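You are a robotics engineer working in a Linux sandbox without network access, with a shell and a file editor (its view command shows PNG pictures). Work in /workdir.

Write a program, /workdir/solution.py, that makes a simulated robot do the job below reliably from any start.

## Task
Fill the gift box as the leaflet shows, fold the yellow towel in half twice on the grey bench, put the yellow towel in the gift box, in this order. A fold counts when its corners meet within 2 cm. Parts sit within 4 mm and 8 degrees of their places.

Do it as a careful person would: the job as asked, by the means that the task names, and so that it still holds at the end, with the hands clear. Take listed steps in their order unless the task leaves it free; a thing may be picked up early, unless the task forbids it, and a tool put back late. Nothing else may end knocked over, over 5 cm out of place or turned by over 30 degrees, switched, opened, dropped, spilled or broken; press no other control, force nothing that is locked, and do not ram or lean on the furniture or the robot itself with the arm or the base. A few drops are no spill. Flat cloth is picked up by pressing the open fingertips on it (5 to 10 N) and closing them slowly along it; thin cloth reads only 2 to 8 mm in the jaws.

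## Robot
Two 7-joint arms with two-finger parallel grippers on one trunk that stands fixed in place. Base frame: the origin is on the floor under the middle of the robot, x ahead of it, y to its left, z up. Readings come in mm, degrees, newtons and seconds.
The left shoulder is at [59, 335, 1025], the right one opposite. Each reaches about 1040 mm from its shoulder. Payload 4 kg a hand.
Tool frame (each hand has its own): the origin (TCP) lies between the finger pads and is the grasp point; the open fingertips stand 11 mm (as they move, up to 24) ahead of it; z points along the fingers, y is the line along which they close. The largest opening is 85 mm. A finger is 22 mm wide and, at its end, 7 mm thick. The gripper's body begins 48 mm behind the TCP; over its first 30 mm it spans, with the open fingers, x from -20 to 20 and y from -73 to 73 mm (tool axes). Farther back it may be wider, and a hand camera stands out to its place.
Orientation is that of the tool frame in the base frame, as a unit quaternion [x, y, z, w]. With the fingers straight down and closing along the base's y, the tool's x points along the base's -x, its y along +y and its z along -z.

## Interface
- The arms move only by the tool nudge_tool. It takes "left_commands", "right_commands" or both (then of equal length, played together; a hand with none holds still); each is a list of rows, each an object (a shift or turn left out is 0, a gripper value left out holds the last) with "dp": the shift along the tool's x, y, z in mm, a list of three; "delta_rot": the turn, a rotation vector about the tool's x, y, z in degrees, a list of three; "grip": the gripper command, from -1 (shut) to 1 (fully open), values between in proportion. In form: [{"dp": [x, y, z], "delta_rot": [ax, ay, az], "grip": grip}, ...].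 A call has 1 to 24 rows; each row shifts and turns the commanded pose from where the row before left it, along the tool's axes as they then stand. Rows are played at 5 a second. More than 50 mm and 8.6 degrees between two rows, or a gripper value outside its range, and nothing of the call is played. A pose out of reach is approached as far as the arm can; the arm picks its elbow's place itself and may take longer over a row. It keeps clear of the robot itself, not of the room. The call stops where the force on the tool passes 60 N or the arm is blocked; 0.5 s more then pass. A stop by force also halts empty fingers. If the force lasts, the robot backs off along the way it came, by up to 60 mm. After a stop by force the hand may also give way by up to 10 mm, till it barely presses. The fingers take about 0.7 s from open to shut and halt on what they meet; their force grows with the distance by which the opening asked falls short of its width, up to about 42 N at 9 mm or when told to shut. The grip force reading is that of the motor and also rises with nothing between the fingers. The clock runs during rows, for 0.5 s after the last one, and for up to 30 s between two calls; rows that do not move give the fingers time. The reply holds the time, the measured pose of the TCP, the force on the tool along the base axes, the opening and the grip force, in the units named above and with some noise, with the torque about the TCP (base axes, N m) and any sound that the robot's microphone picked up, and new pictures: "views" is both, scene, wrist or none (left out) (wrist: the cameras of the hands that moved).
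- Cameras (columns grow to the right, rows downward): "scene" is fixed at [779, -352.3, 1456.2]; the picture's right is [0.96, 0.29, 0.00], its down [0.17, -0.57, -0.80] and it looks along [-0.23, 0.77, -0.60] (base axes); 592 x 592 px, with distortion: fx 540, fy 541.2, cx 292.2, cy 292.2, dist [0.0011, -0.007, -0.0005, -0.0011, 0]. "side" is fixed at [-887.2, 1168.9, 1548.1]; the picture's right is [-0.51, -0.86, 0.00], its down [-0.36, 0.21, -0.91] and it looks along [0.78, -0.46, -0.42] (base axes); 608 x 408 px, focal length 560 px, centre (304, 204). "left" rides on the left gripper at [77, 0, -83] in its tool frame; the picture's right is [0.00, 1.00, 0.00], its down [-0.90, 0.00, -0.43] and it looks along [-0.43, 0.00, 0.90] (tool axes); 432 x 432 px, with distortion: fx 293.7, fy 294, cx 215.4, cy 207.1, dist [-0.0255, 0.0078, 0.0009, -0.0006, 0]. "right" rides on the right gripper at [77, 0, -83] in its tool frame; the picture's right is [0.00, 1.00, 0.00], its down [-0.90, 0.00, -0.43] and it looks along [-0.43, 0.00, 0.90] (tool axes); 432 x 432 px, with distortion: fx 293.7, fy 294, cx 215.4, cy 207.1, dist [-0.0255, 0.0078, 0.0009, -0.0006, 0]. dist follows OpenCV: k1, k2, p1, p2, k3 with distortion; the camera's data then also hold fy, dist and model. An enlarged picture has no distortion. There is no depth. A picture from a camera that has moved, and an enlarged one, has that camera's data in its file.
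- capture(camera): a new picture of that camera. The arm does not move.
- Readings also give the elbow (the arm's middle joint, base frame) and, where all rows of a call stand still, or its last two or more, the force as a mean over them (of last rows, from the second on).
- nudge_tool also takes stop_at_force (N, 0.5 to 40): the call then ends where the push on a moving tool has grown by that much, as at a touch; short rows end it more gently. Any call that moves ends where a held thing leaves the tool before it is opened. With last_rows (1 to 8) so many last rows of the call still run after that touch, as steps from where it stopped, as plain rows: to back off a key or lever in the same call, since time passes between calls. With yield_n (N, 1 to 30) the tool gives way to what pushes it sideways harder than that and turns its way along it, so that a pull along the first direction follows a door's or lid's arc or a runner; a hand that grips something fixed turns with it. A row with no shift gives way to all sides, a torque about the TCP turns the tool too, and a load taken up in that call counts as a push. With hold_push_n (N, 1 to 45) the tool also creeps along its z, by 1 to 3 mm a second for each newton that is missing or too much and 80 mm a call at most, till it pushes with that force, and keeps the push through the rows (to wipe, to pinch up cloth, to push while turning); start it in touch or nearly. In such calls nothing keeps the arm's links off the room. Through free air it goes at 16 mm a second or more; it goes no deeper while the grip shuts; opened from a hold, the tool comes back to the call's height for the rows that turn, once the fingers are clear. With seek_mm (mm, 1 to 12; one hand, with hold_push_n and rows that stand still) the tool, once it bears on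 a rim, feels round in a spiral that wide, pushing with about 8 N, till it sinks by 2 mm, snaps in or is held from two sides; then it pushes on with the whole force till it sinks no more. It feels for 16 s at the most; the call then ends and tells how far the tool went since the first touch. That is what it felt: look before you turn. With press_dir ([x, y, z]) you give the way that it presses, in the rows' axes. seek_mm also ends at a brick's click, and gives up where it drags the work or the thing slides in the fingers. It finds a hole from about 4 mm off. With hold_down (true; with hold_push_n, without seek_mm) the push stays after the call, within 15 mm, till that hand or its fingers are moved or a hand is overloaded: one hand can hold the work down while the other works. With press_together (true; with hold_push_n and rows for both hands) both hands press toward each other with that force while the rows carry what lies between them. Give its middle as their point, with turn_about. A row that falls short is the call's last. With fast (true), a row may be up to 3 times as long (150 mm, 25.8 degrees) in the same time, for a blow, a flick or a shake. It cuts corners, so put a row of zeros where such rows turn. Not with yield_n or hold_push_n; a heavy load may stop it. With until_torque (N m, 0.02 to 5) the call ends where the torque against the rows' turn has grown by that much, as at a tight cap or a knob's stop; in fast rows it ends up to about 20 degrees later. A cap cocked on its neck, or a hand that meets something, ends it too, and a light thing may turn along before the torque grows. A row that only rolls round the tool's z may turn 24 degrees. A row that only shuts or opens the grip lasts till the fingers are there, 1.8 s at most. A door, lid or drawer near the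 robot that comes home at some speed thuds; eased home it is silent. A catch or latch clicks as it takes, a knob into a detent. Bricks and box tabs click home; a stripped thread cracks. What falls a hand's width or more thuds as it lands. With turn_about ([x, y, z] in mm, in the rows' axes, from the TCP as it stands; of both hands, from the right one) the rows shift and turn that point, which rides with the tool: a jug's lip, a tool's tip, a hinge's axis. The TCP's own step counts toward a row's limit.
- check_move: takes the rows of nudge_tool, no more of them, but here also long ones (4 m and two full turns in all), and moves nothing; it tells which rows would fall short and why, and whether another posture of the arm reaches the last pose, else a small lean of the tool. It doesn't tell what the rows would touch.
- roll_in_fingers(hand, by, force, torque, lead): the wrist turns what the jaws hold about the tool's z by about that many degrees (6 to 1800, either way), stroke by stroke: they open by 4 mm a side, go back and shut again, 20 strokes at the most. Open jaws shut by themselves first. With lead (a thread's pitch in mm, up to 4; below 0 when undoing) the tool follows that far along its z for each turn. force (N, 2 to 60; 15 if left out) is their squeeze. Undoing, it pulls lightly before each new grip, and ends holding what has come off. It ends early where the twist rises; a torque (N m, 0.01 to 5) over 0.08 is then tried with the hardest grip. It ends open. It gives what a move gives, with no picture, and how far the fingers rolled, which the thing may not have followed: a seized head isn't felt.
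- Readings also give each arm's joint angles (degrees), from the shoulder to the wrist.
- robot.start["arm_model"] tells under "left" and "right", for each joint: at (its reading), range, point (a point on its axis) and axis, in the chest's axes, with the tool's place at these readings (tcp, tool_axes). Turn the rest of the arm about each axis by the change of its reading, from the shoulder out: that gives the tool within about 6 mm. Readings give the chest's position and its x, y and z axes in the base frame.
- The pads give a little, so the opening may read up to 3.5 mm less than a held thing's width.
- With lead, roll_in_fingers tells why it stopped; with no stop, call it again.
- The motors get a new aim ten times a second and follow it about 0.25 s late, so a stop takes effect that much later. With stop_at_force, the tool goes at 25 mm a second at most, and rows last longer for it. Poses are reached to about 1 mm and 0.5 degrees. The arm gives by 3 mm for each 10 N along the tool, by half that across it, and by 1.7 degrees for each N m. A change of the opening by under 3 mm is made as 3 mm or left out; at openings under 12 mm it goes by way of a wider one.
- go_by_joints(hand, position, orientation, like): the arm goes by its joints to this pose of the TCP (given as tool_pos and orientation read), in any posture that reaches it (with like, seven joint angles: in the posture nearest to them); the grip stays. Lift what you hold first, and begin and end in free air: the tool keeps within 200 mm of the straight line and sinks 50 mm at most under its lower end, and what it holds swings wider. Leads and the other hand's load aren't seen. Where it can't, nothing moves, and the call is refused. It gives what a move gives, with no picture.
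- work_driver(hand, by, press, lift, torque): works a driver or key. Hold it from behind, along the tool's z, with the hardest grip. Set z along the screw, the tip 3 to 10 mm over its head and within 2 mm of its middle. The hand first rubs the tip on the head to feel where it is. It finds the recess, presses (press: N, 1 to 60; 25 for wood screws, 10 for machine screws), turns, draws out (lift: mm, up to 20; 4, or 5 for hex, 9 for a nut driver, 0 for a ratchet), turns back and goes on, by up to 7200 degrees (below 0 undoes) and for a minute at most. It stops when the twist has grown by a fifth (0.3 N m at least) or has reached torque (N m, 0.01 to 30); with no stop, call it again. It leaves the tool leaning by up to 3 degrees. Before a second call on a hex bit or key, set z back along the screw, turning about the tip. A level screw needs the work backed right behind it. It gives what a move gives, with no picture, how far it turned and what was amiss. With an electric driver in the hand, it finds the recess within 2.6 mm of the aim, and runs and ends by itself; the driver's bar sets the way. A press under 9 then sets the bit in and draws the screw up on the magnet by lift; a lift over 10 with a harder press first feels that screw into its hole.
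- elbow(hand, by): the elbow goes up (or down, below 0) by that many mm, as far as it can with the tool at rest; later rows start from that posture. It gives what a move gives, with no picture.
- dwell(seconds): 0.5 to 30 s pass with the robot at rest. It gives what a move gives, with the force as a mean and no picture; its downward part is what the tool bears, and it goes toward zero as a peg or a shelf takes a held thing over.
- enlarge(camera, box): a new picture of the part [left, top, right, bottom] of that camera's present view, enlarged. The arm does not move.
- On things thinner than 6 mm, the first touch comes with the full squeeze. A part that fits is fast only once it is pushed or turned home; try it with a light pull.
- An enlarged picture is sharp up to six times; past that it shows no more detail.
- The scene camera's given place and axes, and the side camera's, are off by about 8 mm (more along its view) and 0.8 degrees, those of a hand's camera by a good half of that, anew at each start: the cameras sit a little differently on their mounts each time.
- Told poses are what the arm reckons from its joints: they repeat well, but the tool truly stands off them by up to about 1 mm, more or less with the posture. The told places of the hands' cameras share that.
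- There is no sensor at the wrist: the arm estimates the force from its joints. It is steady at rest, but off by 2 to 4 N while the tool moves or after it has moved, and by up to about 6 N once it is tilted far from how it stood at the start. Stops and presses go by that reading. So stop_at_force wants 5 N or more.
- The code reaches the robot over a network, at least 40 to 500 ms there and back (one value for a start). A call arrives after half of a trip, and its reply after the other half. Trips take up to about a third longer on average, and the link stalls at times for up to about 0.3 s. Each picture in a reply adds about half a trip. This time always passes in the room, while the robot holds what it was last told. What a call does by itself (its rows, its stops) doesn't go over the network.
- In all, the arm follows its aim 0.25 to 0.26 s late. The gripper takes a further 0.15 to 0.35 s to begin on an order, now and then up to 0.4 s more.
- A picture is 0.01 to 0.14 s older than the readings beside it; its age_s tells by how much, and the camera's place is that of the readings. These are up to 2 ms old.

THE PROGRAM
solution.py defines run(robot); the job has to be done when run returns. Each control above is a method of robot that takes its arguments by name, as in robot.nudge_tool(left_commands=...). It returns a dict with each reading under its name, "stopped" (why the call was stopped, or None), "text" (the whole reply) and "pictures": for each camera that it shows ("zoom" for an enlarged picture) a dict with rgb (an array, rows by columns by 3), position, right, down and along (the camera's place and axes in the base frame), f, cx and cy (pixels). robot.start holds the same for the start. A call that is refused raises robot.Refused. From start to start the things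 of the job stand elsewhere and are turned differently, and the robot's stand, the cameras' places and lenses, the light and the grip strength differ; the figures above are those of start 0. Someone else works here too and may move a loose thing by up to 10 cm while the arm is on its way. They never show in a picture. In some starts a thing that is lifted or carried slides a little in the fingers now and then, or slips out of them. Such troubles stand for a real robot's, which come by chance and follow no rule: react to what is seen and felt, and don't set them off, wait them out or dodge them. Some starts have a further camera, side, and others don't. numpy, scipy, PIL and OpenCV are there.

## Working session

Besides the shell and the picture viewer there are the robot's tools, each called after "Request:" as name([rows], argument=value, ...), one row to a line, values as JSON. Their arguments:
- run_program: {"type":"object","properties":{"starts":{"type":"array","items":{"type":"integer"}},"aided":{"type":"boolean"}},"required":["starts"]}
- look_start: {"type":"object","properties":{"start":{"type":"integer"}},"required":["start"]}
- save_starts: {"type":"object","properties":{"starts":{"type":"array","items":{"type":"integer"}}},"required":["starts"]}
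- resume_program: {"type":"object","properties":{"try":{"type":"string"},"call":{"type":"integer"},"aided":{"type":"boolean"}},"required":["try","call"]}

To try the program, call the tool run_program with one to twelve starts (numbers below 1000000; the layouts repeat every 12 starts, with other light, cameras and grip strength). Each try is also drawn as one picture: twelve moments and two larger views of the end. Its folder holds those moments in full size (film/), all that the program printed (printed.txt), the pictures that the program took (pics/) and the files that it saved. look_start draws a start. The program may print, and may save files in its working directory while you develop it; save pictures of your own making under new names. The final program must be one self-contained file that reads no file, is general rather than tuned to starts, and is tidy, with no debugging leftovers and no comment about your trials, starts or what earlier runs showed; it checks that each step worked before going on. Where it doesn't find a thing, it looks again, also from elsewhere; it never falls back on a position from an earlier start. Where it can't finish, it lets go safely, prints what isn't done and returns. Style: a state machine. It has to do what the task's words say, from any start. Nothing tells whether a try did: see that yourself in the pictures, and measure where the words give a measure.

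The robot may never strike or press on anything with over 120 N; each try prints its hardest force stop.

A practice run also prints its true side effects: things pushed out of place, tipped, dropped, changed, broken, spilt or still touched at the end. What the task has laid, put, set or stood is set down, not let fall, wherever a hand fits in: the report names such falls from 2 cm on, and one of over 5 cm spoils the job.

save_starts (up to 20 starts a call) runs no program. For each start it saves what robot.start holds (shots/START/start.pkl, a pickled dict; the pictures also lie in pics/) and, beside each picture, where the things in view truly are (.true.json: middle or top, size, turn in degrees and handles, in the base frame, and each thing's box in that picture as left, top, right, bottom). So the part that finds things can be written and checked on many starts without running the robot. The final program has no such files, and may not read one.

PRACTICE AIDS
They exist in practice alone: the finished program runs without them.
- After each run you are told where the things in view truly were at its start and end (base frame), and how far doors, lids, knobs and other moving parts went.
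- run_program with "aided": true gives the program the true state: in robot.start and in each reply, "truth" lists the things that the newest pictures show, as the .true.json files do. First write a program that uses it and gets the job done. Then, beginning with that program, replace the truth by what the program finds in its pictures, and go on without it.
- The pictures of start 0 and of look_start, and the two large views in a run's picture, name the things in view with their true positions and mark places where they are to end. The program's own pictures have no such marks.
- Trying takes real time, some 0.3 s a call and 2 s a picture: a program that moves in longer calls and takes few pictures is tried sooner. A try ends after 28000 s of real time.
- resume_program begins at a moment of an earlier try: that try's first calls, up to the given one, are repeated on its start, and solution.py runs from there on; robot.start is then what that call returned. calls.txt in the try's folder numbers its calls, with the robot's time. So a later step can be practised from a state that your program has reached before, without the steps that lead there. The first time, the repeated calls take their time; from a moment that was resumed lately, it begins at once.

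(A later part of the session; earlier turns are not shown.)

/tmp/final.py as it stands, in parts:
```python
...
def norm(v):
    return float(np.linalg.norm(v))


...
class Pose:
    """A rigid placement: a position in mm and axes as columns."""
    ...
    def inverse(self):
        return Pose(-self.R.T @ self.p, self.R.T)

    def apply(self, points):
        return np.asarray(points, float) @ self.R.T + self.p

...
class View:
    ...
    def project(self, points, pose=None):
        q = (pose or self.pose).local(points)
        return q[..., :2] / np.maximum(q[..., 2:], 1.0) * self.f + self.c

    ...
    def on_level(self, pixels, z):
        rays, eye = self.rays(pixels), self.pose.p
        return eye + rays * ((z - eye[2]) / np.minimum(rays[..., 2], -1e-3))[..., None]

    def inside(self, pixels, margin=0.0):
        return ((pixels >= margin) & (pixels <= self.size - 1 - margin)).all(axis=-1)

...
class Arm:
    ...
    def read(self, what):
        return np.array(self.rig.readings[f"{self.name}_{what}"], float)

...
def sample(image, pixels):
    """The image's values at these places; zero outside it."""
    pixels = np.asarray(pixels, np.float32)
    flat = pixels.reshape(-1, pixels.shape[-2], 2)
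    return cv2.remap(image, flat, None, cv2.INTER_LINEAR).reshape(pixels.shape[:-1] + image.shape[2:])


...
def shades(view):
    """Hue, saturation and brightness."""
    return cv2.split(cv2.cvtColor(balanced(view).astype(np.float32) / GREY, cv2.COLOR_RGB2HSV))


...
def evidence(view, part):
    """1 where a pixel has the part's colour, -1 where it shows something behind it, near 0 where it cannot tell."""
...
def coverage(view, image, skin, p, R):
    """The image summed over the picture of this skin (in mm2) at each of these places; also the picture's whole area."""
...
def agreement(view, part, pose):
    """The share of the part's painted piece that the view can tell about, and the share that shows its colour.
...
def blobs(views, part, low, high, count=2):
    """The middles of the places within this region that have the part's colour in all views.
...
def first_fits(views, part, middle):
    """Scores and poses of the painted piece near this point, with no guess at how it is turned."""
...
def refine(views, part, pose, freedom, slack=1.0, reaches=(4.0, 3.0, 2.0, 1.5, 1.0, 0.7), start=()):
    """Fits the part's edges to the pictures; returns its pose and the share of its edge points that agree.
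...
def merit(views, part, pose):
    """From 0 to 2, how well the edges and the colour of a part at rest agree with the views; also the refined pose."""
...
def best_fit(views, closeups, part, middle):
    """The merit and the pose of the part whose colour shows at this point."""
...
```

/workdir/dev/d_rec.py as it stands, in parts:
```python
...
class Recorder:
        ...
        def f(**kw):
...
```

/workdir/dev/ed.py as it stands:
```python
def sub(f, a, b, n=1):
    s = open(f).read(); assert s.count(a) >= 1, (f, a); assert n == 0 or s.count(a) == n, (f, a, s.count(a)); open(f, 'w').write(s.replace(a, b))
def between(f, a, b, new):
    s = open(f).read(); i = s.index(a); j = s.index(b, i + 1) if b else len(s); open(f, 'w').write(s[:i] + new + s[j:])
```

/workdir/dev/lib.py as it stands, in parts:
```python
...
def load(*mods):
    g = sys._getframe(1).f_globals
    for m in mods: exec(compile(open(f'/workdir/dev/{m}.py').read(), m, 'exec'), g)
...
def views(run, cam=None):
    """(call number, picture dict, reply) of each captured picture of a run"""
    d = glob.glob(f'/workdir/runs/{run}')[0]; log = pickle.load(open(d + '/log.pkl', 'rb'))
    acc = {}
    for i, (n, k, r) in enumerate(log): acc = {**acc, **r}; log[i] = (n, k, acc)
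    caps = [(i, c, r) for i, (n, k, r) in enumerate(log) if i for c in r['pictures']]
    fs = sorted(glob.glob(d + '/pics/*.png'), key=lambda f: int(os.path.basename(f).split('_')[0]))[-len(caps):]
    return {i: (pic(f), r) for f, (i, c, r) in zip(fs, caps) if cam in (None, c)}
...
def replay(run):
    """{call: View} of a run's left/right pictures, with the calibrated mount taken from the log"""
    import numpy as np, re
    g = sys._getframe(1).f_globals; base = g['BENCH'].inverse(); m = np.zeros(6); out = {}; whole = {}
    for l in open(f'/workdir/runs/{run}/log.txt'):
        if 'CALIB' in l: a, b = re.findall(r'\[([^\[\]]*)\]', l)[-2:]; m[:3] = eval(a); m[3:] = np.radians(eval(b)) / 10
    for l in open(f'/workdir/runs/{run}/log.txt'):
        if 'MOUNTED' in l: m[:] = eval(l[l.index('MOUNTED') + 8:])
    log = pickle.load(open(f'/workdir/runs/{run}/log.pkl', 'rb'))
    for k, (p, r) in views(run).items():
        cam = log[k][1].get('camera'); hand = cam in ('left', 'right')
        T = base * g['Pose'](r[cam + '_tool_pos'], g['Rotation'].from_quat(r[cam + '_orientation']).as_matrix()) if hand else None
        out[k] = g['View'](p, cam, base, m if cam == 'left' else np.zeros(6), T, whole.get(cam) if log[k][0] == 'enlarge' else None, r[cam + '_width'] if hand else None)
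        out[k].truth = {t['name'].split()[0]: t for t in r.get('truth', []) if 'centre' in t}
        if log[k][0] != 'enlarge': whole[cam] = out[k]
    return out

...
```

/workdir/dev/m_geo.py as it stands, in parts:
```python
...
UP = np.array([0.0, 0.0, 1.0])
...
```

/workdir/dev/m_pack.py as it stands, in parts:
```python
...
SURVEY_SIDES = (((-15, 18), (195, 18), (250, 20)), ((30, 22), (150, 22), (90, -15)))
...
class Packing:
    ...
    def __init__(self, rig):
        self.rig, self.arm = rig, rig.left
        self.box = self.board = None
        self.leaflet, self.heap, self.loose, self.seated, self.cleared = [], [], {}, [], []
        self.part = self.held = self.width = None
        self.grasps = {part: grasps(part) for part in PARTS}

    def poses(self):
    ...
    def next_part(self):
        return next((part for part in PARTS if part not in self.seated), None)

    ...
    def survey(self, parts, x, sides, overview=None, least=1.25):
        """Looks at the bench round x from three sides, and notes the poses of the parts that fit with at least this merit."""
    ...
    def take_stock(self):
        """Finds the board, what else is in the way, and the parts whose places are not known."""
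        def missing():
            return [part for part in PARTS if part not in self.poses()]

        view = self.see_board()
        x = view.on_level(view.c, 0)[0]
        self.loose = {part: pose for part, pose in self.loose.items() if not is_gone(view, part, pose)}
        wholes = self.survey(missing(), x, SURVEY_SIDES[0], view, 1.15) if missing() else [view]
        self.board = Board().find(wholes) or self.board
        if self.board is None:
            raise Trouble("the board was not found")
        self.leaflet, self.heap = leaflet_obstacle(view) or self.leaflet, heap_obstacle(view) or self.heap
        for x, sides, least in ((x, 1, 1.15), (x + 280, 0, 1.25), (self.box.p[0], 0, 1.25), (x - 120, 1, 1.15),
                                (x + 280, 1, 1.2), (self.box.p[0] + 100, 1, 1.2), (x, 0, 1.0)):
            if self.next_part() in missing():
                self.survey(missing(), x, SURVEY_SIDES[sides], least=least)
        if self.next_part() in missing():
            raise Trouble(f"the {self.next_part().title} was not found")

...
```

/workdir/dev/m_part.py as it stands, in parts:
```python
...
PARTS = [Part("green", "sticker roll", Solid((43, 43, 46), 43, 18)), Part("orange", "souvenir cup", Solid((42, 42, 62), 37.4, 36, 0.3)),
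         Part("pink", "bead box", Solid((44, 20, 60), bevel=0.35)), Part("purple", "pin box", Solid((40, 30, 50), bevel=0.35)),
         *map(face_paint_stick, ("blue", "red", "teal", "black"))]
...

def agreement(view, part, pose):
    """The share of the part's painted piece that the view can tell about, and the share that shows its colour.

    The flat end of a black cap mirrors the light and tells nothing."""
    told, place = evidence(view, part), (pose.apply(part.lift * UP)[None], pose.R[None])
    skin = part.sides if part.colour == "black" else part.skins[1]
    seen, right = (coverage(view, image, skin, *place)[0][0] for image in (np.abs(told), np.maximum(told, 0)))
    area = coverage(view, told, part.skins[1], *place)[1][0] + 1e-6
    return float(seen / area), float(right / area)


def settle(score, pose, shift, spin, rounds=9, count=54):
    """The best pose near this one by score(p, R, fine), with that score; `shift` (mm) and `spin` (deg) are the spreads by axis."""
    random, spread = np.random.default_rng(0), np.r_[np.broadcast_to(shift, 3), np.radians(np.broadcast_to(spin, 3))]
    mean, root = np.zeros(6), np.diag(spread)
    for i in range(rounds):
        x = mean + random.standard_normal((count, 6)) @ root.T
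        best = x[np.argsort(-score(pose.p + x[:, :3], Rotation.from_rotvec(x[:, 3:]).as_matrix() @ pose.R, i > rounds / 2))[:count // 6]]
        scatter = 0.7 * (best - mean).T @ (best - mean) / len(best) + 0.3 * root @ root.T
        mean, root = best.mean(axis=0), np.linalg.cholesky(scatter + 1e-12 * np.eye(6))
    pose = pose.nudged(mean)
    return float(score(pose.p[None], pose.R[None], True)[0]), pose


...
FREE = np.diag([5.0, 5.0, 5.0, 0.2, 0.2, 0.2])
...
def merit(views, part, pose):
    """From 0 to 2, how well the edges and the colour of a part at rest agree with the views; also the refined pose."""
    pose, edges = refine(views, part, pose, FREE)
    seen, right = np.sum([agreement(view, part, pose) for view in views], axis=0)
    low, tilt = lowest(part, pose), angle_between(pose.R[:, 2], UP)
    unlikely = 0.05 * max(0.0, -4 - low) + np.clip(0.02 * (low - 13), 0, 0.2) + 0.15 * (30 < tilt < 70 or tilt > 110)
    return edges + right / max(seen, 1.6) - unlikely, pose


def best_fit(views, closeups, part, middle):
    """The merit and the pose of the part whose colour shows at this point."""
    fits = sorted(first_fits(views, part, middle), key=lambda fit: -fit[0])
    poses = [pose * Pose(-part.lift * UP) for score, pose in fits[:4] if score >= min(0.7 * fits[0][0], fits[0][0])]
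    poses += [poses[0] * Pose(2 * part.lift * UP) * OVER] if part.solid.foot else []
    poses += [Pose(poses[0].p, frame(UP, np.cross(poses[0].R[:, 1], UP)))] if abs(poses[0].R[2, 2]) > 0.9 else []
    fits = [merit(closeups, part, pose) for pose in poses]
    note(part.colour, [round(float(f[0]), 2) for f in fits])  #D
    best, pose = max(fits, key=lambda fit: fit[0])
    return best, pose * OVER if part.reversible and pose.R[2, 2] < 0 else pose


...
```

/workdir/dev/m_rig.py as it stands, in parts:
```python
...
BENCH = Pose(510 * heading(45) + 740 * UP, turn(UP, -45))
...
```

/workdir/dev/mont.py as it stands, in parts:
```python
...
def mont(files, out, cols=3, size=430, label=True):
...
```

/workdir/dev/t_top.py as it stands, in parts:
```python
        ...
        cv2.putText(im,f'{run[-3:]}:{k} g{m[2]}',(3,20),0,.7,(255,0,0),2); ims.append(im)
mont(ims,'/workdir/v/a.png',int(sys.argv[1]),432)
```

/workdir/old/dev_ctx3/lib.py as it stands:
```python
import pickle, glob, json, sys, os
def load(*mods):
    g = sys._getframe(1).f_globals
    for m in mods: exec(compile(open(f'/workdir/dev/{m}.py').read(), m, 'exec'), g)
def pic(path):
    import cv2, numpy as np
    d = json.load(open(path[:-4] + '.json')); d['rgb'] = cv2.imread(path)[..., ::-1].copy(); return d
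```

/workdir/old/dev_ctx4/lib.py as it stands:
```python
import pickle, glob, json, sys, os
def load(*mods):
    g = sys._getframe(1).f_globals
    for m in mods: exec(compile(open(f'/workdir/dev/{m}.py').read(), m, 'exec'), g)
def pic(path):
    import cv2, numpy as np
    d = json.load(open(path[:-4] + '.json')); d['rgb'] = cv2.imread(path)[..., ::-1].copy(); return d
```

```bash
cd /workdir/dev; ./lo 049_start114 62 110 200 | head -40; ./lo 049_start114 285 345 200 | head -40; python3 - <<'E'
from lib import *
load('m_geo','m_kin','m_rig','d_exp','m_col','m_out','m_box','m_part','m_hand')
log=pickle.load(open('/workdir/runs/049_start114/log.pkl','rb'))
print([(i,k['camera'][0]+n[0]) for i,(n,k,r) in enumerate(log[:350]) if n in('capture','enlarge') and (38<i<110 or i>285)])
print(BENCH.inverse().apply([206,610,784]))
E
```

```text
[82 85.8] green [1.48,0.81,0.97,0.94,1.41,1.49]
[82 85.8] PART green 149.3 [-189.1,32.6,29.2] [8.4,-34.8,93.4] err[-0.3,0.2,0.2] tilt 21/21
[82 85.8] orange [1.46,0.99,1.45]
[82 85.8] PART orange 146.3 [-309.1,279.7,40] [-0,0,100] err[-0.1,1.2,0] tilt 0/0
[82 85.8] pink [1.6,1.59,1.59,1.61]
[82 85.8] PART pink 161.2 [-339.8,186,30] [0,0,100] err[-0.4,0.2,0] tilt 0/0
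[82 85.8] purple [1.58,1.57,0.8,1.08,1.58]
[82 85.8] PART purple 158.1 [-346.1,61.7,29.2] [-23.7,4.4,97] err[-1,0.4,0.2] tilt 14/14
[82 85.8] blue [1.36,0.6,0.65,0.86,1.33]
[82 85.8] PART blue 135.8 [-293.9,332.4,35] [-0,0,100] err[0.2,0.9,0] tilt 0/0
[82 85.8] red [1.37,0.84,1.4]
[82 85.8] PART red 139.9 [-171.3,162.1,35] [0,0,100] err[-0.2,0.4,0] tilt 0/0
[82 85.8] teal [1.36,0.77,1.34]
[82 85.8] PART teal 136.2 [-270.5,142.3,44] [0,0,100] err[-0.4,0.3,0] tilt 0/0
[82 85.8] black [0.63,1.02,0.77]
[82 85.8] black [-0.07,-0.13,0.07,-0.08,0.58]
[82 85.8] black [-0.43,-0.57,-1.58]
[82 85.8] BOARD 44978.5 [0.11,0.04]
[86 105.5] TAKE green cost 3.6 tilt -30 down 20 open 65 edges 0.64 [1.3,0.2,0] err[1,0.4,0.2] tilt 21/21
[91 112.1] GRIP 43.3 for 43 24.1 [-0.7,1,1.1] [-0.1,-0.3,-0.4]
[95 118.6] SEEBOX 0.98 of 157 [-0.5,0.1,0] -1.1
[96 118.6] HOLD 0.59 [0.3,0.4,0.4] 0 True
[96 118.6] HOLD 0.53 [0.3,0.4,0.7] 0.1 False
[96 118.6] HOLD 0.79 [-0,0.5,0.9] 1.1 True
[96 118.6] HELD prior err[0.1,-0.2,1] tilt 0.2/1 fit err[0.7,0.2,0.2] tilt 0.9/1
[99 123] SEEBOX 0.85 of 133 [0.2,0.1,0] -1.1
[101 127.3] IN (0,0) [-0.6,-1.1,-0.3] [-0.6,-0.6,-0.9]
[105 131.1] SEEBOX 0.99 of 170 [0,-0.1,0] 1.5
[105 131.1] SITS green [0.94,0.76] [0.2,-0,-1.5] 2.6
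[110 136] TAKE orange cost 1 tilt 0 down 32 open 64 edges 0.46 [0.8,-0.3,0] err[0.7,0.9,0] tilt 0/0
[297 374.6] black [0.5,0.63]
[297 374.6] black [0.11,-2.01,0.05]
[297 374.6] BOARD 48743.6 [0.11,0.05]
[314 395.2] black [0.26,-0.07,-1.21]
[314 395.2] black [0.13,-2.07]
[333 419.1] black [0.33,0.42,0.12,0.27,0.15]
[333 419.1] black [0.35,0.67,0.44,-0.17,-0.6]
[(42, 'lc'), (45, 'lc'), (46, 'le'), (47, 'le'), (48, 'le'), (49, 'le'), (50, 'le'), (51, 'le'), (52, 'le'), (53, 'le'), (54, 'le'), (55, 'le'), (59, 'lc'), (60, 'le'), (61, 'le'), (62, 'le'), (63, 'le'), (64, 'le'), (65, 'le'), (66, 'le'), (67, 'le'), (68, 'le'), (69, 'le'), (72, 'lc'), (73, 'le'), (74, 'le'), (75, 'le'), (76, 'le'), (77, 'le'), (78, 'le'), (79, 'le'), (80, 'le'), (81, 'le'), (82, 'le'), (85, 'lc'), (86, 'le'), (89, 'lc'), (95, 'lc'), (96, 'le'), (99, 'lc'), (105, 'lc'), (108, 'lc'), (109, 'le'), (289, 'lc'), (290, 'le'), (291, 'le'), (294, 'lc'), (295, 'le'), (296, 'le'), (297, 'le'), (300, 'lc'), (303, 'lc'), (306, 'lc'), (307, 'le'), (308, 'le'), (309, 'le'), (312, 'lc'), (313, 'le'), (314, 'le'), (317, 'lc'), (320, 'lc'), (324, 'lc'), (325, 'le'), (326, 'le'), (327, 'le'), (330, 'lc'), (331, 'le'), (332, 'le'), (333, 'le'), (337, 'lc'), (340, 'lc'), (341, 'le'), (342, 'le'), (343, 'le'), (347, 'lc'), (348, 'le'), (349, 'le')]
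[-285.6711396    66.99913345   44.        ]
```

```bash
cd /workdir/dev; cat > t_blk.py <<'E'
from lib import *
load('m_geo','m_kin','m_rig','d_exp','m_col','m_out','m_box','m_part','m_hand'); from mont import mont
V=replay('049_start114'); ks=[k for k in sorted(V) if 280<k<298]; print(ks)
P=np.array([-285.7,67,44]); ims=[]
for k in [42,45,59,72]+ks:
    v=V[k]; im=v.rgb[...,::-1].copy(); c=v.project(P+20*UP)
    cv2.circle(im,tuple(c.astype(int).tolist()),25,(0,0,255),1); cv2.putText(im,str(k),(3,20),0,.7,(0,255,255),2); ims.append(im)
mont(ims,'/workdir/v/a.png',5,380)
E
python3 t_blk.py; cat m_col.py
```

```text
[282, 285, 289, 290, 291, 294, 295, 296, 297]


# ---------------------------------------------------------------- colours

GREY = 150.0
# Hue, its leeway, and the least chroma (as a share of the bench's brightness) and saturation of each colour.
COLOURS = {"green": (126, 30, 0.15, 0.2), "orange": (21, 9.5, 0.2, 0.58), "pink": (334, 17, 0.2, 0.17), "purple": (268, 22, 0.1, 0.15),
           "blue": (224, 14, 0.14, 0.25), "red": (2, 12, 0.22, 0.33), "teal": (174, 26, 0.15, 0.25),
           "wood": (36, 6.5, 0.15, 0.24), "navy": (224, 16, 0.07, 0.3)}


def cached(function):
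    def lookup(view, *key):
        if (function, *key) not in view.cache:
            view.cache[(function, *key)] = function(view, *key)
        return view.cache[(function, *key)]
    return lookup


def ramp(excess, width):
    return np.clip(0.5 + excess / width, 0, 1).astype(np.float32)


def sample(image, pixels):
    """The image's values at these places; zero outside it."""
    pixels = np.asarray(pixels, np.float32)
    flat = pixels.reshape(-1, pixels.shape[-2], 2)
    return cv2.remap(image, flat, None, cv2.INTER_LINEAR).reshape(pixels.shape[:-1] + image.shape[2:])


def greys(colours):
    """Those of these colours that are plain grey but for a cast that they have in common."""
    colours = colours[(colours.sum(axis=1) > 180) & (colours.max(axis=1) < 250)]
    grey = colours[np.ptp(colours, axis=1) < 0.36 * colours.mean(axis=1)]
    return colours[np.ptp(colours / cast_of(grey), axis=1) < 0.18 * colours.mean(axis=1)] if len(grey) else grey


def cast_of(grey):
    return np.median(grey / grey.mean(axis=1, keepdims=True), axis=0)


@cached
def balanced(view):
    """The picture as floats, with the colour cast taken out and the bench's grey at a fixed brightness."""
    rgb = cv2.GaussianBlur(view.rgb, (0, 0), 0.7).astype(np.float32)
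    grid = np.stack(np.meshgrid(*(np.arange(8, n - 8, 4) for n in view.size)), axis=-1)
    colours = sample(rgb, grid)
    if view.whole:
        there = sample(balanced(view.whole), view.whole.project(view.pose.p + 1e4 * view.rays(grid)))
        return rgb * (there.mean(axis=(0, 1)) / colours.mean(axis=(0, 1))).astype(np.float32)
    x, y, _ = np.moveaxis(view.on_level(grid, 0.0), 2, 0)
    for grey in (greys(colours[(x > -450) & (x < 650) & (y > 0) & (y < 500)]), greys(colours.reshape(-1, 3))):
        if len(grey) > 100:
            return rgb / cast_of(grey) * np.float32(GREY / np.percentile(grey.mean(axis=1), 58))
    return rgb


@cached
def shades(view):
    """Hue, saturation and brightness."""
    return cv2.split(cv2.cvtColor(balanced(view).astype(np.float32) / GREY, cv2.COLOR_RGB2HSV))


@cached
def tint(view, name):
    """From 0 to 1: how surely each pixel has the named colour."""
    hue, saturation, value = shades(view)
    if name == "black":
        r, g, b = cv2.split(balanced(view) / GREY)
        return np.minimum.reduce([ramp(0.44 - value, 0.12), ramp(0.12 - saturation * value, 0.05), ramp(0.03 - g + (r + b) / 2, 0.02)])
    if name == "white":
        return np.minimum(ramp(value - 1.12, 0.15), ramp(0.16 - saturation, 0.08))
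    middle, leeway, chroma, least = COLOURS[name]
    return np.minimum.reduce([ramp(leeway - np.abs(wrap(hue - middle)), 4), ramp(saturation * value - chroma, 0.05), ramp(saturation - least, 0.08)])


def flat_matches(view, image, z, template, count=1, step=4.0):
    """The poses at which a flat pattern, template(x, y), best matches the image laid on the level z; best first."""
    reach = view.on_level(view.c, z)[:2] + np.array([[-560.0], [560.0]])
    x, y = np.meshgrid(*(np.arange(low, high, step) for low, high in reach.T))
    plan = sample(image, view.project(np.stack([x, y, np.full_like(x, z)], axis=-1)))
    u, v = np.meshgrid(*[np.arange(-220.0, 221.0, step)] * 2)
    found = []
    for yaw in range(0, 360, 4):
        c, s, _ = heading(yaw)
        score = cv2.matchTemplate(plan, template(c * u + s * v, c * v - s * u).astype(np.float32), cv2.TM_CCORR)
        _, best, _, corner = cv2.minMaxLoc(score)
        found.append((best * step ** 2, Pose([*(reach[0] + 220 + step * np.array(corner)), 0.0], turn(UP, yaw))))
    scores = np.array([score for score, _ in found])
    peaks = [match for match, top in zip(found, ndimage.maximum_filter1d(scores, 9, mode="wrap")) if match[0] == top]
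    return sorted(peaks, key=lambda match: -match[0])[:count]
```

View /workdir/v/a.png

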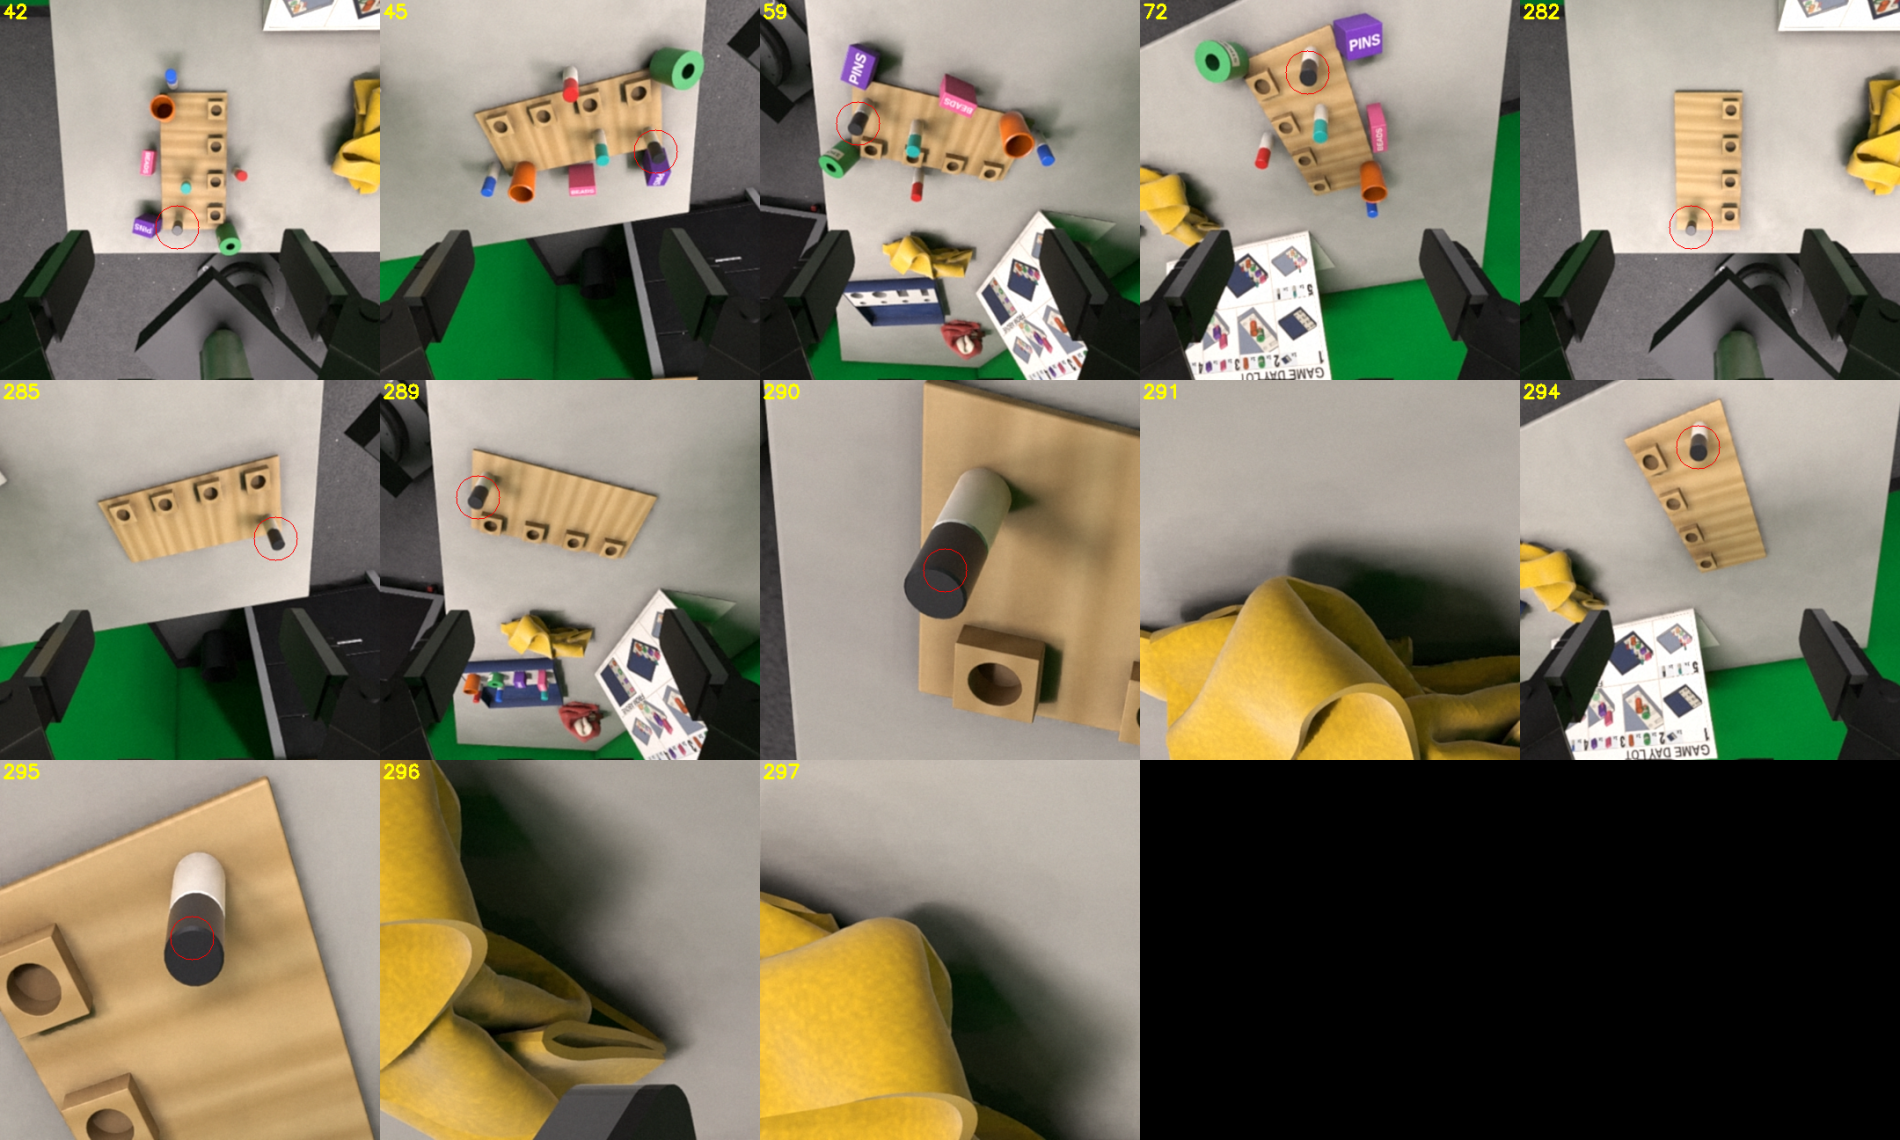

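```bash
cd /workdir/dev; cat > t_blk2.py <<'E'
from lib import *
load('m_geo','m_kin','m_rig','d_exp','m_col','m_out','m_box','m_part','m_hand'); from mont import mont
note=lambda *a: print(*a)
V=replay('049_start114'); part=PARTS[-1]
P=Pose([-285.7,67,44]); ims=[]
wh=[V[k] for k in (282,285,289,294)]; near=[V[290],V[295]]
for v in wh+near:
    e=evidence(v,part); ims.append(np.dstack([(e*127+128).astype(np.uint8)]*3)); print(np.round(agreement(v,part,P),2), np.round(sample(np.dstack(shades(v)),v.project(P.apply([[0,0,12],[0,0,20],[0,0,30],[0,0,35]]))[None])[0],2).tolist())
print(merit(near,part,P)[0], refine(near,part,P,FREE)[1], refine(near,part,P,FREE)[0].p)
x=-270; region = (x - 290, -50, 4), (x + 290, 440, 125)
for n in (2,3,4): print(blobs(wh[:n],part,*region,count=3))
for s in blobs(wh,part,*region,count=1):
    fits=sorted(first_fits(wh,part,s),key=lambda f:-f[0]); print([(round(a),p.p.round().tolist(),p.R[:,2].round(1).tolist()) for a,p in fits])
mont(ims,'/workdir/v/a.png',3,432)
E
python3 t_blk2.py
```

```text
[0.34 0.  ] [[292.17999267578125, 0.029999999329447746, 0.6700000166893005], [249.22000122070312, 0.05999999865889549, 0.8199999928474426], [249.0, 0.07000000029802322, 0.8399999737739563], [248.6999969482422, 0.07000000029802322, 0.8399999737739563]]
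[0.56 0.4 ] [[34.869998931884766, 0.2800000011920929, 0.25], [30.93000030517578, 0.25999999046325684, 0.23999999463558197], [227.32000732421875, 0.10000000149011612, 0.3499999940395355], [226.88999938964844, 0.09000000357627869, 0.33000001311302185]]
[0.51 0.36] [[30.399999618530273, 0.17000000178813934, 0.25999999046325684], [148.02999877929688, 0.029999999329447746, 0.25999999046325684], [255.1199951171875, 0.07999999821186066, 0.3799999952316284], [236.67999267578125, 0.07999999821186066, 0.38999998569488525]]
[0.25 0.03] [[248.25, 0.07999999821186066, 0.4300000071525574], [232.8800048828125, 0.10999999940395355, 0.3100000023841858], [226.6699981689453, 0.09000000357627869, 0.30000001192092896], [242.9499969482422, 0.09000000357627869, 0.3100000023841858]]
[0.5  0.41] [[21.1200008392334, 0.14000000059604645, 0.25], [165.64999389648438, 0.07000000029802322, 0.20999999344348907], [231.66000366210938, 0.07999999821186066, 0.38999998569488525], [229.5800018310547, 0.09000000357627869, 0.38999998569488525]]
[0.24 0.04] [[235.74000549316406, 0.10999999940395355, 0.550000011920929], [225.6199951171875, 0.09000000357627869, 0.30000001192092896], [240.58999633789062, 0.10999999940395355, 0.3199999928474426], [230.24000549316406, 0.12999999523162842, 0.3100000023841858]]
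0.6714490087045465 0.41332226556671003 [-286.95229697   67.3649148    45.10564862]
[]
[[-284.   70.   64.]
 [  16.  196.   10.]]
[[-284.   70.   64.]
 [  10.  184.   10.]
 [  10.  256.   34.]]
[(410, [-286.0, 73.0, 69.0], [0.1, -0.5, -0.9]), (328, [-284.0, 70.0, 66.0], [0.0, -0.3, -0.9]), (232, [-287.0, 67.0, 62.0], [-0.0, 0.1, 1.0]), (-2, [-292.0, 67.0, 63.0], [0.4, 0.0, -0.9]), (-55, [-289.0, 65.0, 61.0], [0.6, 0.5, -0.6])]
```

```bash
cd /workdir/dev; for r in /workdir/runs/04[1-9]_start*; do grep -h -E "\] (PART )?black " $r/log.txt | head -8 | python3 -c "
import sys,re
o=[]
for l in sys.stdin:
    if 'PART' in l: o.append('OK'+re.search(r'tilt \S+',l)[0][4:] if 'tilt' in l else 'OK')
    else: o.append('@'+l.split()[0][1:]+':'+str(max(eval(l[l.index('black')+6:]))))
if o: print('$(basename $r)',*o)"; done
```

```text
043_start49 @78:0.86 @78:1.05 @78:0.2
043_start51 @80:1.31 OK 0.0/0
043_start54 @81:0.61 @81:0.03 @260:0.1 @260:0.75 @278:0.2 @278:0.03 @299:0.53 @299:0.72
043_start55 @80:1.39 OK 0.0/0
043_start58 @78:1.36 OK 0.0/0
043_start59 @81:1.27 @81:0.29 @81:-0.71 OK 0.0/0
044_start60 @80:1.27 @80:-0.22 @80:0.38 OK 0.0/0
044_start62 @81:1.38 OK 0.0/0
044_start64 @80:1.36 OK 0.0/0
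044_start65 @78:1.22 @78:-0.38 OK 0.0/0
044_start68 @76:1.33 OK 0.0/0
044_start69 @80:1.32 OK 0.0/0
047_start72 @81:1.21 @81:-0.05 OK 0.0/0
047_start73 @78:1.24 @78:-0.13 OK 0.0/0
047_start78 @81:1.18 @81:0.58 OK 0.0/0
047_start80 @76:1.28 OK 0.0/0 @304:0.9 @304:0.0 @320:0.08 @320:0.42 @343:1.39 OK 90.0/90
047_start81 @80:1.29 @80:0.41 @80:-0.49 OK 0.0/0
047_start82 @77:1.18 @77:-0.17 OK 0.0/0
049_start108 @80:1.19 @80:0.25 @80:0.43 OK 0.0/0
049_start109 @78:1.29 @78:-0.02 OK 0.0/0
049_start110 @80:1.35 OK 0.0/0 @338:1.4 OK 0.0/0
049_start111 @80:1.3 OK 0.0/0
049_start112 @79:1.41 OK 0.0/0
049_start113 @81:1.21 @81:-0.34 OK 0.0/0 @378:1.49 OK 90.0/90
049_start114 @82:1.02 @82:0.58 @82:-0.43 @187:0.51 @187:0.5 @187:-0.76 @297:0.63 @297:0.11
049_start115 @82:1.35 OK 0.0/0
049_start116 @77:1.32 OK 0.0/0
049_start117 @80:1.31 OK 0.0/0
049_start118 @82:1.41 OK 0.0/0
049_start119 @82:1.29 @82:0.19 OK 0.0/0
```

```bash
cd /workdir/dev; cat > t_blk3.py <<'E'
from lib import *
import re
load('m_geo','m_kin','m_rig','d_exp','m_col','m_out','m_box','m_part','m_hand')
note=lambda *a: None
part=PARTS[-1]; base=BENCH.inverse()
def terms(views,pose):
    pose,edges=refine(views,part,pose,FREE); S=R=E=W=WA=0
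    for v in views:
        s,r=agreement(v,part,pose); S+=s; R+=r
        told,place=evidence(v,part),(pose.apply(part.lift*UP)[None],pose.R[None])
        a,area=coverage(v,np.maximum(told,0),part.skins[1],*place); E+=a[0]/area[0]-r
    return f'e{edges:.2f} S{S:.2f} R{R:.2f} E{E:.2f}'
for run in sys.argv[1:]:
    txt=open(f'/workdir/runs/{run}/log.txt').read(); V=replay(run); log=pickle.load(open(f'/workdir/runs/{run}/log.pkl','rb'))
    ends=sorted({int(m[1]) for m in re.finditer(r'\[(\d+) [\d.]+\] black \[',txt)})[:6]
    for e in ends:
        caps=[k for k in sorted(V) if k<=e and V[k].whole is None][-4:]; wh=[V[k] for k in caps]
        zs=[V[k] for k in sorted(V) if caps[0]<k<=e and V[k].whole is not None]
        T=[t for n,k,r in log[:e+1] for t in r.get('truth',[]) if t['name'].startswith('black') and 'centre' in t][-1]; T=base.apply(T['centre'])
        x=wh[0].on_level(wh[0].c,0)[0]; region=(x-290,-50,4),(x+290,440,125); out=[]
        for s in blobs(wh,part,*region,count=3):
            near=[min(c,key=lambda z:norm(z.project(s)-z.size/2)) for w in wh for c in [[z for z in zs if z.whole is w and z.inside(z.project(s),70)]] if c]
            if len(near)>1:
                m,p=best_fit(wh,near,part,s); out.append(f"{'TRUE' if norm(p.p-T)<8 else 'near' if norm(s-T)<50 else 'f'} n{len(near)} {m:.2f} {terms(near,p)}")
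        print(run,e,' | '.join(out),flush=True)
E
(timeout 560 python3 t_blk3.py 049_start114 043_start54 043_start49 047_start78 047_start82 > /tmp/b1.txt 2>&1 &); timeout 560 python3 t_blk3.py 047_start80 049_start108 049_start113 049_start119 047_start72 044_start60 047_start81 > /tmp/b2.txt 2>&1; sleep 20; cat /tmp/b1.txt /tmp/b2.txt
```

```text
049_start114 82 TRUE n3 1.01 e0.41 S1.30 R0.98 E1.33 | f n3 0.62 e0.08 S1.47 R0.91 E0.00 | f n2 -0.34 e0.07 S1.49 R0.58 E0.00
049_start114 187 TRUE n2 0.66 e0.24 S1.01 R0.55 E0.62 | f n2 0.46 e0.12 S1.41 R0.78 E-0.00 | f n3 -0.80 e0.12 S0.34 R0.00 E0.01
049_start114 297 TRUE n2 0.63 e0.18 S1.10 R0.76 E0.31 | f n2 0.11 e0.09 S1.58 R0.90 E0.00
049_start114 314 f n2 0.38 e0.09 S1.38 R0.69 E0.00 | f n2 -0.32 e0.13 S0.69 R0.62 E0.00
049_start114 333 f n2 0.53 e0.08 S1.08 R0.80 E0.00 | f n2 0.51 e0.08 S0.98 R0.72 E0.00
049_start114 357 f n2 0.84 e0.19 S1.16 R0.92 E0.00 | f n3 0.82 e0.17 S1.35 R1.02 E0.02 | f n2 0.65 e0.17 S1.12 R0.96 E0.00
043_start54 81 f n3 0.61 e0.09 S1.40 R0.86 E-0.00
043_start54 260 near n2 0.60 e0.18 S1.10 R0.79 E0.33 | f n2 0.23 e0.09 S1.44 R0.78 E-0.00
043_start54 278 f n2 0.17 e0.09 S1.23 R0.37 E-0.00
043_start54 299 f n2 0.64 e0.17 S1.74 R1.43 E0.00 | f n2 0.59 e0.15 S1.24 R0.73 E0.00 | f n3 0.69 e0.17 S2.60 R2.05 E0.00
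043_start54 323 f n2 0.80 e0.18 S1.20 R0.97 E0.00 | f n2 0.66 e0.16 S1.12 R0.96 E-0.00 | f n2 0.72 e0.32 S1.18 R1.04 E-0.00
043_start54 358 f n2 0.86 e0.12 S1.64 R1.28 E0.00 | f n2 0.58 e0.14 S1.26 R0.92 E0.00 | f n2 0.67 e0.22 S1.29 R0.72 E0.33
043_start49 78 f n3 -0.09 e0.09 S1.03 R0.17 E0.00
047_start78 81 TRUE n3 1.19 e0.44 S1.46 R1.19 E1.32 | f n3 0.64 e0.09 S1.54 R0.90 E0.00
047_start80 76 TRUE n3 1.30 e0.40 S1.72 R1.51 E1.06
047_start80 304 f n2 0.69 e0.16 S1.23 R0.96 E0.00 | f n2 0.17 e0.11 S1.55 R0.29 E-0.00
047_start80 320 f n2 0.40 e0.10 S1.66 R0.59 E-0.00 | f n2 -0.20 e0.06 S1.59 R1.08 E0.00
047_start80 343 TRUE n3 1.39 e0.40 S2.42 R2.25 E0.51 | f n2 0.53 e0.19 S0.81 R0.58 E0.00 | f n2 0.32 e0.16 S0.87 R0.70 E0.00
049_start108 80 TRUE n3 1.18 e0.38 S1.54 R1.30 E1.20 | f n3 0.32 e0.08 S1.21 R0.68 E0.01 | f n2 0.42 e0.10 S1.49 R0.53 E0.00
049_start113 81 TRUE n3 1.21 e0.38 S1.66 R1.34 E1.17 | f n3 -0.26 e0.13 S0.89 R0.17 E0.00
049_start113 378 TRUE n3 1.49 e0.53 S2.53 R2.47 E0.40 | f n3 0.20 e0.08 S1.23 R0.51 E0.01
049_start119 82 TRUE n3 1.28 e0.46 S1.55 R1.34 E1.24 | f n3 0.19 e0.11 S0.75 R0.18 E0.05
047_start72 81 TRUE n3 1.23 e0.40 S1.55 R1.29 E1.30 | f n3 -0.05 e0.09 S1.46 R0.59 E0.01
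044_start60 80 TRUE n3 1.26 e0.41 S1.55 R1.33 E1.32 | f n3 -0.27 e0.09 S1.58 R0.77 E0.00 | f n2 0.44 e0.16 S1.56 R0.84 E-0.00
047_start81 80 TRUE n3 1.26 e0.38 S1.83 R1.67 E1.03 | f n3 0.39 e0.09 S1.69 R0.93 E-0.00 | f n3 -0.71 e0.03 S0.32 R0.00 E0.01
```

```bash
cd /workdir/dev; cp m_part.py /tmp/m_part_049.py; cp m_pack.py /tmp/m_pack_049.py; cp m_cloth.py /tmp/m_cloth_049.py; cp m_job.py /tmp/m_job_049.py; python3 - <<'E'
from ed import *
between('m_part.py','def agreement(view, part, pose):','def settle(','''def agreement(view, part, pose):
    """The share of the part's painted piece that the view can tell about, and the share that shows its colour.

    The flat end of a black cap may mirror the light, so it never counts against the part."""
    told, place = evidence(view, part), (pose.apply(part.lift * UP)[None], pose.R[None])
    right, area = coverage(view, np.maximum(told, 0), part.skins[1], *place)
    wrong, _ = coverage(view, np.maximum(-told, 0), part.sides if part.colour == "black" else part.skins[1], *place)
    return float((right + wrong)[0] / (area[0] + 1e-6)), float(right[0] / (area[0] + 1e-6))


''')
sub('m_part.py','''    fits = sorted(first_fits(views, part, middle), key=lambda fit: -fit[0])
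    poses = [pose * Pose(-part.lift * UP) for score, pose in fits[:4] if score >= min(0.7 * fits[0][0], fits[0][0])]
''','''    fits = sorted(first_fits(views[1:] if part.colour == "black" else views, part, middle), key=lambda fit: -fit[0])
    poses = [pose * Pose(-part.lift * UP) for score, pose in fits[:4] if score >= min(0.7 * fits[0][0], fits[0][0]) or pose.R[2, 2] > 0.97]
''')
E
cat ed.py; grep -n "def settle" m_part.py; sed -i 's/\[:6\]/[:7]/' t_blk3.py
(timeout 560 python3 t_blk3.py 049_start114 043_start54 043_start49 047_start78 047_start82 > /tmp/b1.txt 2>&1 &); timeout 560 python3 t_blk3.py 047_start80 049_start108 049_start113 049_start119 047_start72 044_start60 047_start81 049_start110 > /tmp/b2.txt 2>&1; sleep 25; cat /tmp/b1.txt /tmp/b2.txt | sed 's/ S[0-9.]* R[0-9.]* E[-0-9.]*//g'
```

```text
def sub(f, a, b, n=1):
    s = open(f).read(); assert s.count(a) >= 1, (f, a); assert n == 0 or s.count(a) == n, (f, a, s.count(a)); open(f, 'w').write(s.replace(a, b))
def between(f, a, b, new):
    s = open(f).read(); i = s.index(a); j = s.index(b, i + 1) if b else len(s); open(f, 'w').write(s[:i] + new + s[j:])
180:def settle(score, pose, shift, spin, rounds=9, count=54):
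049_start114 82 TRUE n3 1.31 e0.41 | f n3 0.64 e0.14 | f n2 0.80 e0.08
049_start114 187 TRUE n2 1.25 e0.50 | f n2 0.46 e0.11 | f n3 -1.06 e0.11
049_start114 297 TRUE n2 1.24 e0.42 | f n2 0.68 e0.06
049_start114 314 f n2 0.20 e0.09 | f n2 0.05 e0.08
/workdir/dev/t_blk3.py:11: RuntimeWarning: invalid value encountered in scalar divide
  a,area=coverage(v,np.maximum(told,0),part.skins[1],*place); E+=a[0]/area[0]-r
049_start114 333 f n2 0.47 e0.11nan | f n2 0.15 e0.08
049_start114 357 f n2 0.82 e0.19 | f n3 0.70 e0.16 | f n2 0.82 e0.19
049_start114 372 TRUE n2 0.62 e0.17
043_start54 81 f n3 0.70 e0.14
043_start54 260 TRUE n2 1.26 e0.47 | f n2 0.58 e0.09
043_start54 278 f n2 0.40 e0.10
043_start54 299 f n2 0.51 e0.20 | f n2 0.29 e0.14 | f n3 0.75 e0.14
043_start54 323 f n2 0.70 e0.18 | f n2 0.78 e0.15 | f n2 0.74 e0.31
043_start54 358 f n2 0.68 e0.11 | f n2 0.63 e0.17 | f n2 0.66 e0.15
043_start54 379 f n3 1.13 e0.14 | f n3 1.07 e0.11
043_start49 78 f n3 -1.11 e0.15
047_start78 81 TRUE n3 1.34 e0.43 | f n3 0.78 e0.15
047_start82 77 TRUE n2 1.46 e0.49 | f n3 -0.44 e0.07
047_start80 76 TRUE n3 1.33 e0.40
047_start80 304 f n2 0.74 e0.17 | f n2 0.40 e0.07
047_start80 320 f n2 0.16 e0.12 | f n2 -0.35 e0.06
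047_start80 343 TRUE n3 1.40 e0.46 | f n2 0.52 e0.18 | f n2 0.17 e0.19
049_start108 80 TRUE n3 1.27 e0.38 | f n3 -0.00 e0.07 | f n2 0.47 e0.13
049_start113 81 TRUE n3 1.29 e0.39 | f n3 0.17 e0.13
049_start113 378 TRUE n3 1.51 e0.52 | f n3 0.16 e0.13
049_start119 82 TRUE n3 1.41 e0.45 | f n3 0.36 e0.14
047_start72 81 TRUE n3 1.34 e0.39 | f n3 -0.04 e0.10
044_start60 80 TRUE n3 1.34 e0.41 | f n3 0.46 e0.07 | f n2 0.28 e0.10
047_start81 80 TRUE n3 1.33 e0.38 | f n3 0.30 e0.15 | f n3 -0.89 e0.03
049_start110 80 TRUE n3 1.40 e0.42 | f n3 0.45 e0.15
049_start110 338 TRUE n3 1.42 e0.46 | f n2 0.81 e0.11
```

```bash
cd /workdir/dev; python3 - <<'E'
from ed import *
sub('m_part.py','''+ 0.15 * (30 < tilt < 70 or tilt > 110)
    return edges + right / max(seen, 1.6) - unlikely, pose''','''+ 0.15 * (30 < tilt < 70 or tilt > 110)
    return min(edges, 3 * edges - 0.55) + right / max(seen, 1.6) - unlikely, pose''')
sub('m_pack.py','''        self.part = self.held = self.width = None
''','''        self.part = self.held = self.width = None
        self.vain_searches = 0
''')
sub('m_pack.py','''        for x, sides, least in ((x, 1, 1.15), (x + 280, 0, 1.25), (self.box.p[0], 0, 1.25), (x - 120, 1, 1.15),
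                                (x + 280, 1, 1.2), (self.box.p[0] + 100, 1, 1.2), (x, 0, 1.0)):
            if self.next_part() in missing():
                self.survey(missing(), x, SURVEY_SIDES[sides], least=least)
        if self.next_part() in missing():
            raise Trouble''','''        elsewhere = (0, 1, -1)[self.vain_searches % 3]
        for x, sides, least in ((x, 1, 1.15), (x + 280, 0, 1.2), (self.box.p[0], 0, 1.25), (x - 120, 1, 1.15),
                                (x + 280, 1, 1.15), (self.box.p[0] + 100, 1, 1.2), (x, 0, 1.0)):
            if self.next_part() in missing():
                self.survey(missing(), x + 50 * elsewhere, np.add(SURVEY_SIDES[sides], [20 * elsewhere, 0]), least=least)
        if self.next_part() in missing():
            self.vain_searches += 1
            raise Trouble''')
E
grep -h "PART " /workdir/runs/04[79]_start*/log.txt | awk '{print $4, $5}' | sort -k1,1 -k2,2n | awk '{a[$1]=a[$1]" "int($2)} END{for(k in a) print k, a[k]}'; grep -h "TAKE " /workdir/runs/04[79]_start*/log.txt | sed 's/.*TAKE \([a-z]*\).*edges \([0-9.]*\).*/\1 \2/' | sort -k1,1 -k2,2n | awk '{a[$1]=a[$1]" "$2} END{for(k in a) print k, a[k]}' | cut -c1-90;  ./lo 049_start113 336 352 220
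```

```text
orange  133 134 137 138 139 140 141 144 146 146 147 148 149 150 150 151 151 152 152
purple  121 147 155 158 158 160 161 163 163 164 164 165 165 167 168 169 169 170 171 172
red  130 138 138 138 138 139 139 140 140 140 141 141 141 143 143 143 143 145 146
pink  151 152 152 157 157 158 158 159 159 160 160 160 161 161 162 162 163 164 166
black  117 118 119 120 121 124 128 129 129 129 130 130 132 134 134 139 140 140 141 148
teal  129 135 136 136 137 138 139 139 140 141 141 142 142 143 144 145 146 146 156
green  137 146 149 150 153 154 158 160 160 161 163 164 164 165 166 166 166 168
blue  130 131 135 135 135 135 138 138 139 139 140 140 141 141 141 142 144 144 152
orange  0.37 0.42 0.43 0.45 0.45 0.45 0.46 0.47 0.48 0.48 0.48 0.49 0.49 0.51 0.51 0.52 0.
purple  0.24 0.32 0.37 0.43 0.43 0.45 0.54 0.56 0.59 0.59 0.59 0.62 0.63 0.64 0.65 0.65 0.
red  0.37 0.39 0.40 0.41 0.42 0.43 0.44 0.45 0.47 0.49 0.49 0.49 0.50 0.51 0.52 0.53 0.53 
pink  0.38 0.40 0.42 0.44 0.51 0.52 0.54 0.55 0.64 0.67 0.68 0.68 0.70 0.72 0.72 0.72 0.73
black  0.34 0.37 0.38 0.39 0.41 0.41 0.42 0.42 0.43 0.43 0.44 0.44 0.44 0.46 0.47 0.49 0.5
teal  0.28 0.34 0.35 0.36 0.37 0.38 0.38 0.38 0.40 0.42 0.42 0.42 0.43 0.43 0.46 0.47 0.51
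green  0.45 0.51 0.59 0.61 0.63 0.64 0.64 0.65 0.67 0.67 0.67 0.69 0.70 0.71 0.72 0.75 0.8
blue  0.28 0.35 0.36 0.37 0.37 0.38 0.39 0.39 0.40 0.41 0.42 0.42 0.42 0.42 0.43 0.43 0.44
[339 462.2] GRIP 18.7 for 19 17.8 [0.3,-1.4,3.7] [0.6,0.8,-0.3]
[341 465.2] REFUSED go_by_joints it found no way there; nothing moved
[342 467.7] REFUSED go_by_joints it found no way there; nothing moved
[343 470] REFUSED go_by_joints it found no way there; nothing moved
[344 472.3] REFUSED go_by_joints it found no way there; nothing moved
[344 472.3] REFUSED go_by_joints it found no way there; nothing moved
[344 472.3] REFUSED go_by_joints it found no way there; nothing moved
[344 472.3] REFUSED go_by_joints it found no way there; nothing moved
[344 472.3] REFUSED go_by_joints it found no way there; nothing moved
[344 472.3] REFUSED go_by_joints it found no way there; nothing moved
[344 472.3] TROUBLE put_in the left arm finds no way to the place
[344 472.3] REFUSED go_by_joints it found no way there; nothing moved
[345 473.7] REFUSED go_by_joints it found no way there; nothing moved
[346 476.5] REFUSED go_by_joints it found no way there; nothing moved
[346 476.5] REFUSED go_by_joints it found no way there; nothing moved
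[346 476.5] REFUSED go_by_joints it found no way there; nothing moved
[346 476.5] REFUSED go_by_joints it found no way there; nothing moved
[346 476.5] REFUSED go_by_joints it found no way there; nothing moved
[346 476.5] REFUSED go_by_joints it found no way there; nothing moved
[346 476.5] TROUBLE aim_again the left arm finds no way to the place
[346 476.5] REFUSED go_by_joints it found no way there; nothing moved
[347 479.3] REFUSED go_by_joints it found no way there; nothing moved
[347 479.3] REFUSED go_by_joints it found no way there; nothing moved
[347 479.3] REFUSED go_by_joints it found no way there; nothing moved
[347 479.3] REFUSED go_by_joints it found no way there; nothing moved
[347 479.3] TROUBLE put_down the left arm finds no way to the place
```

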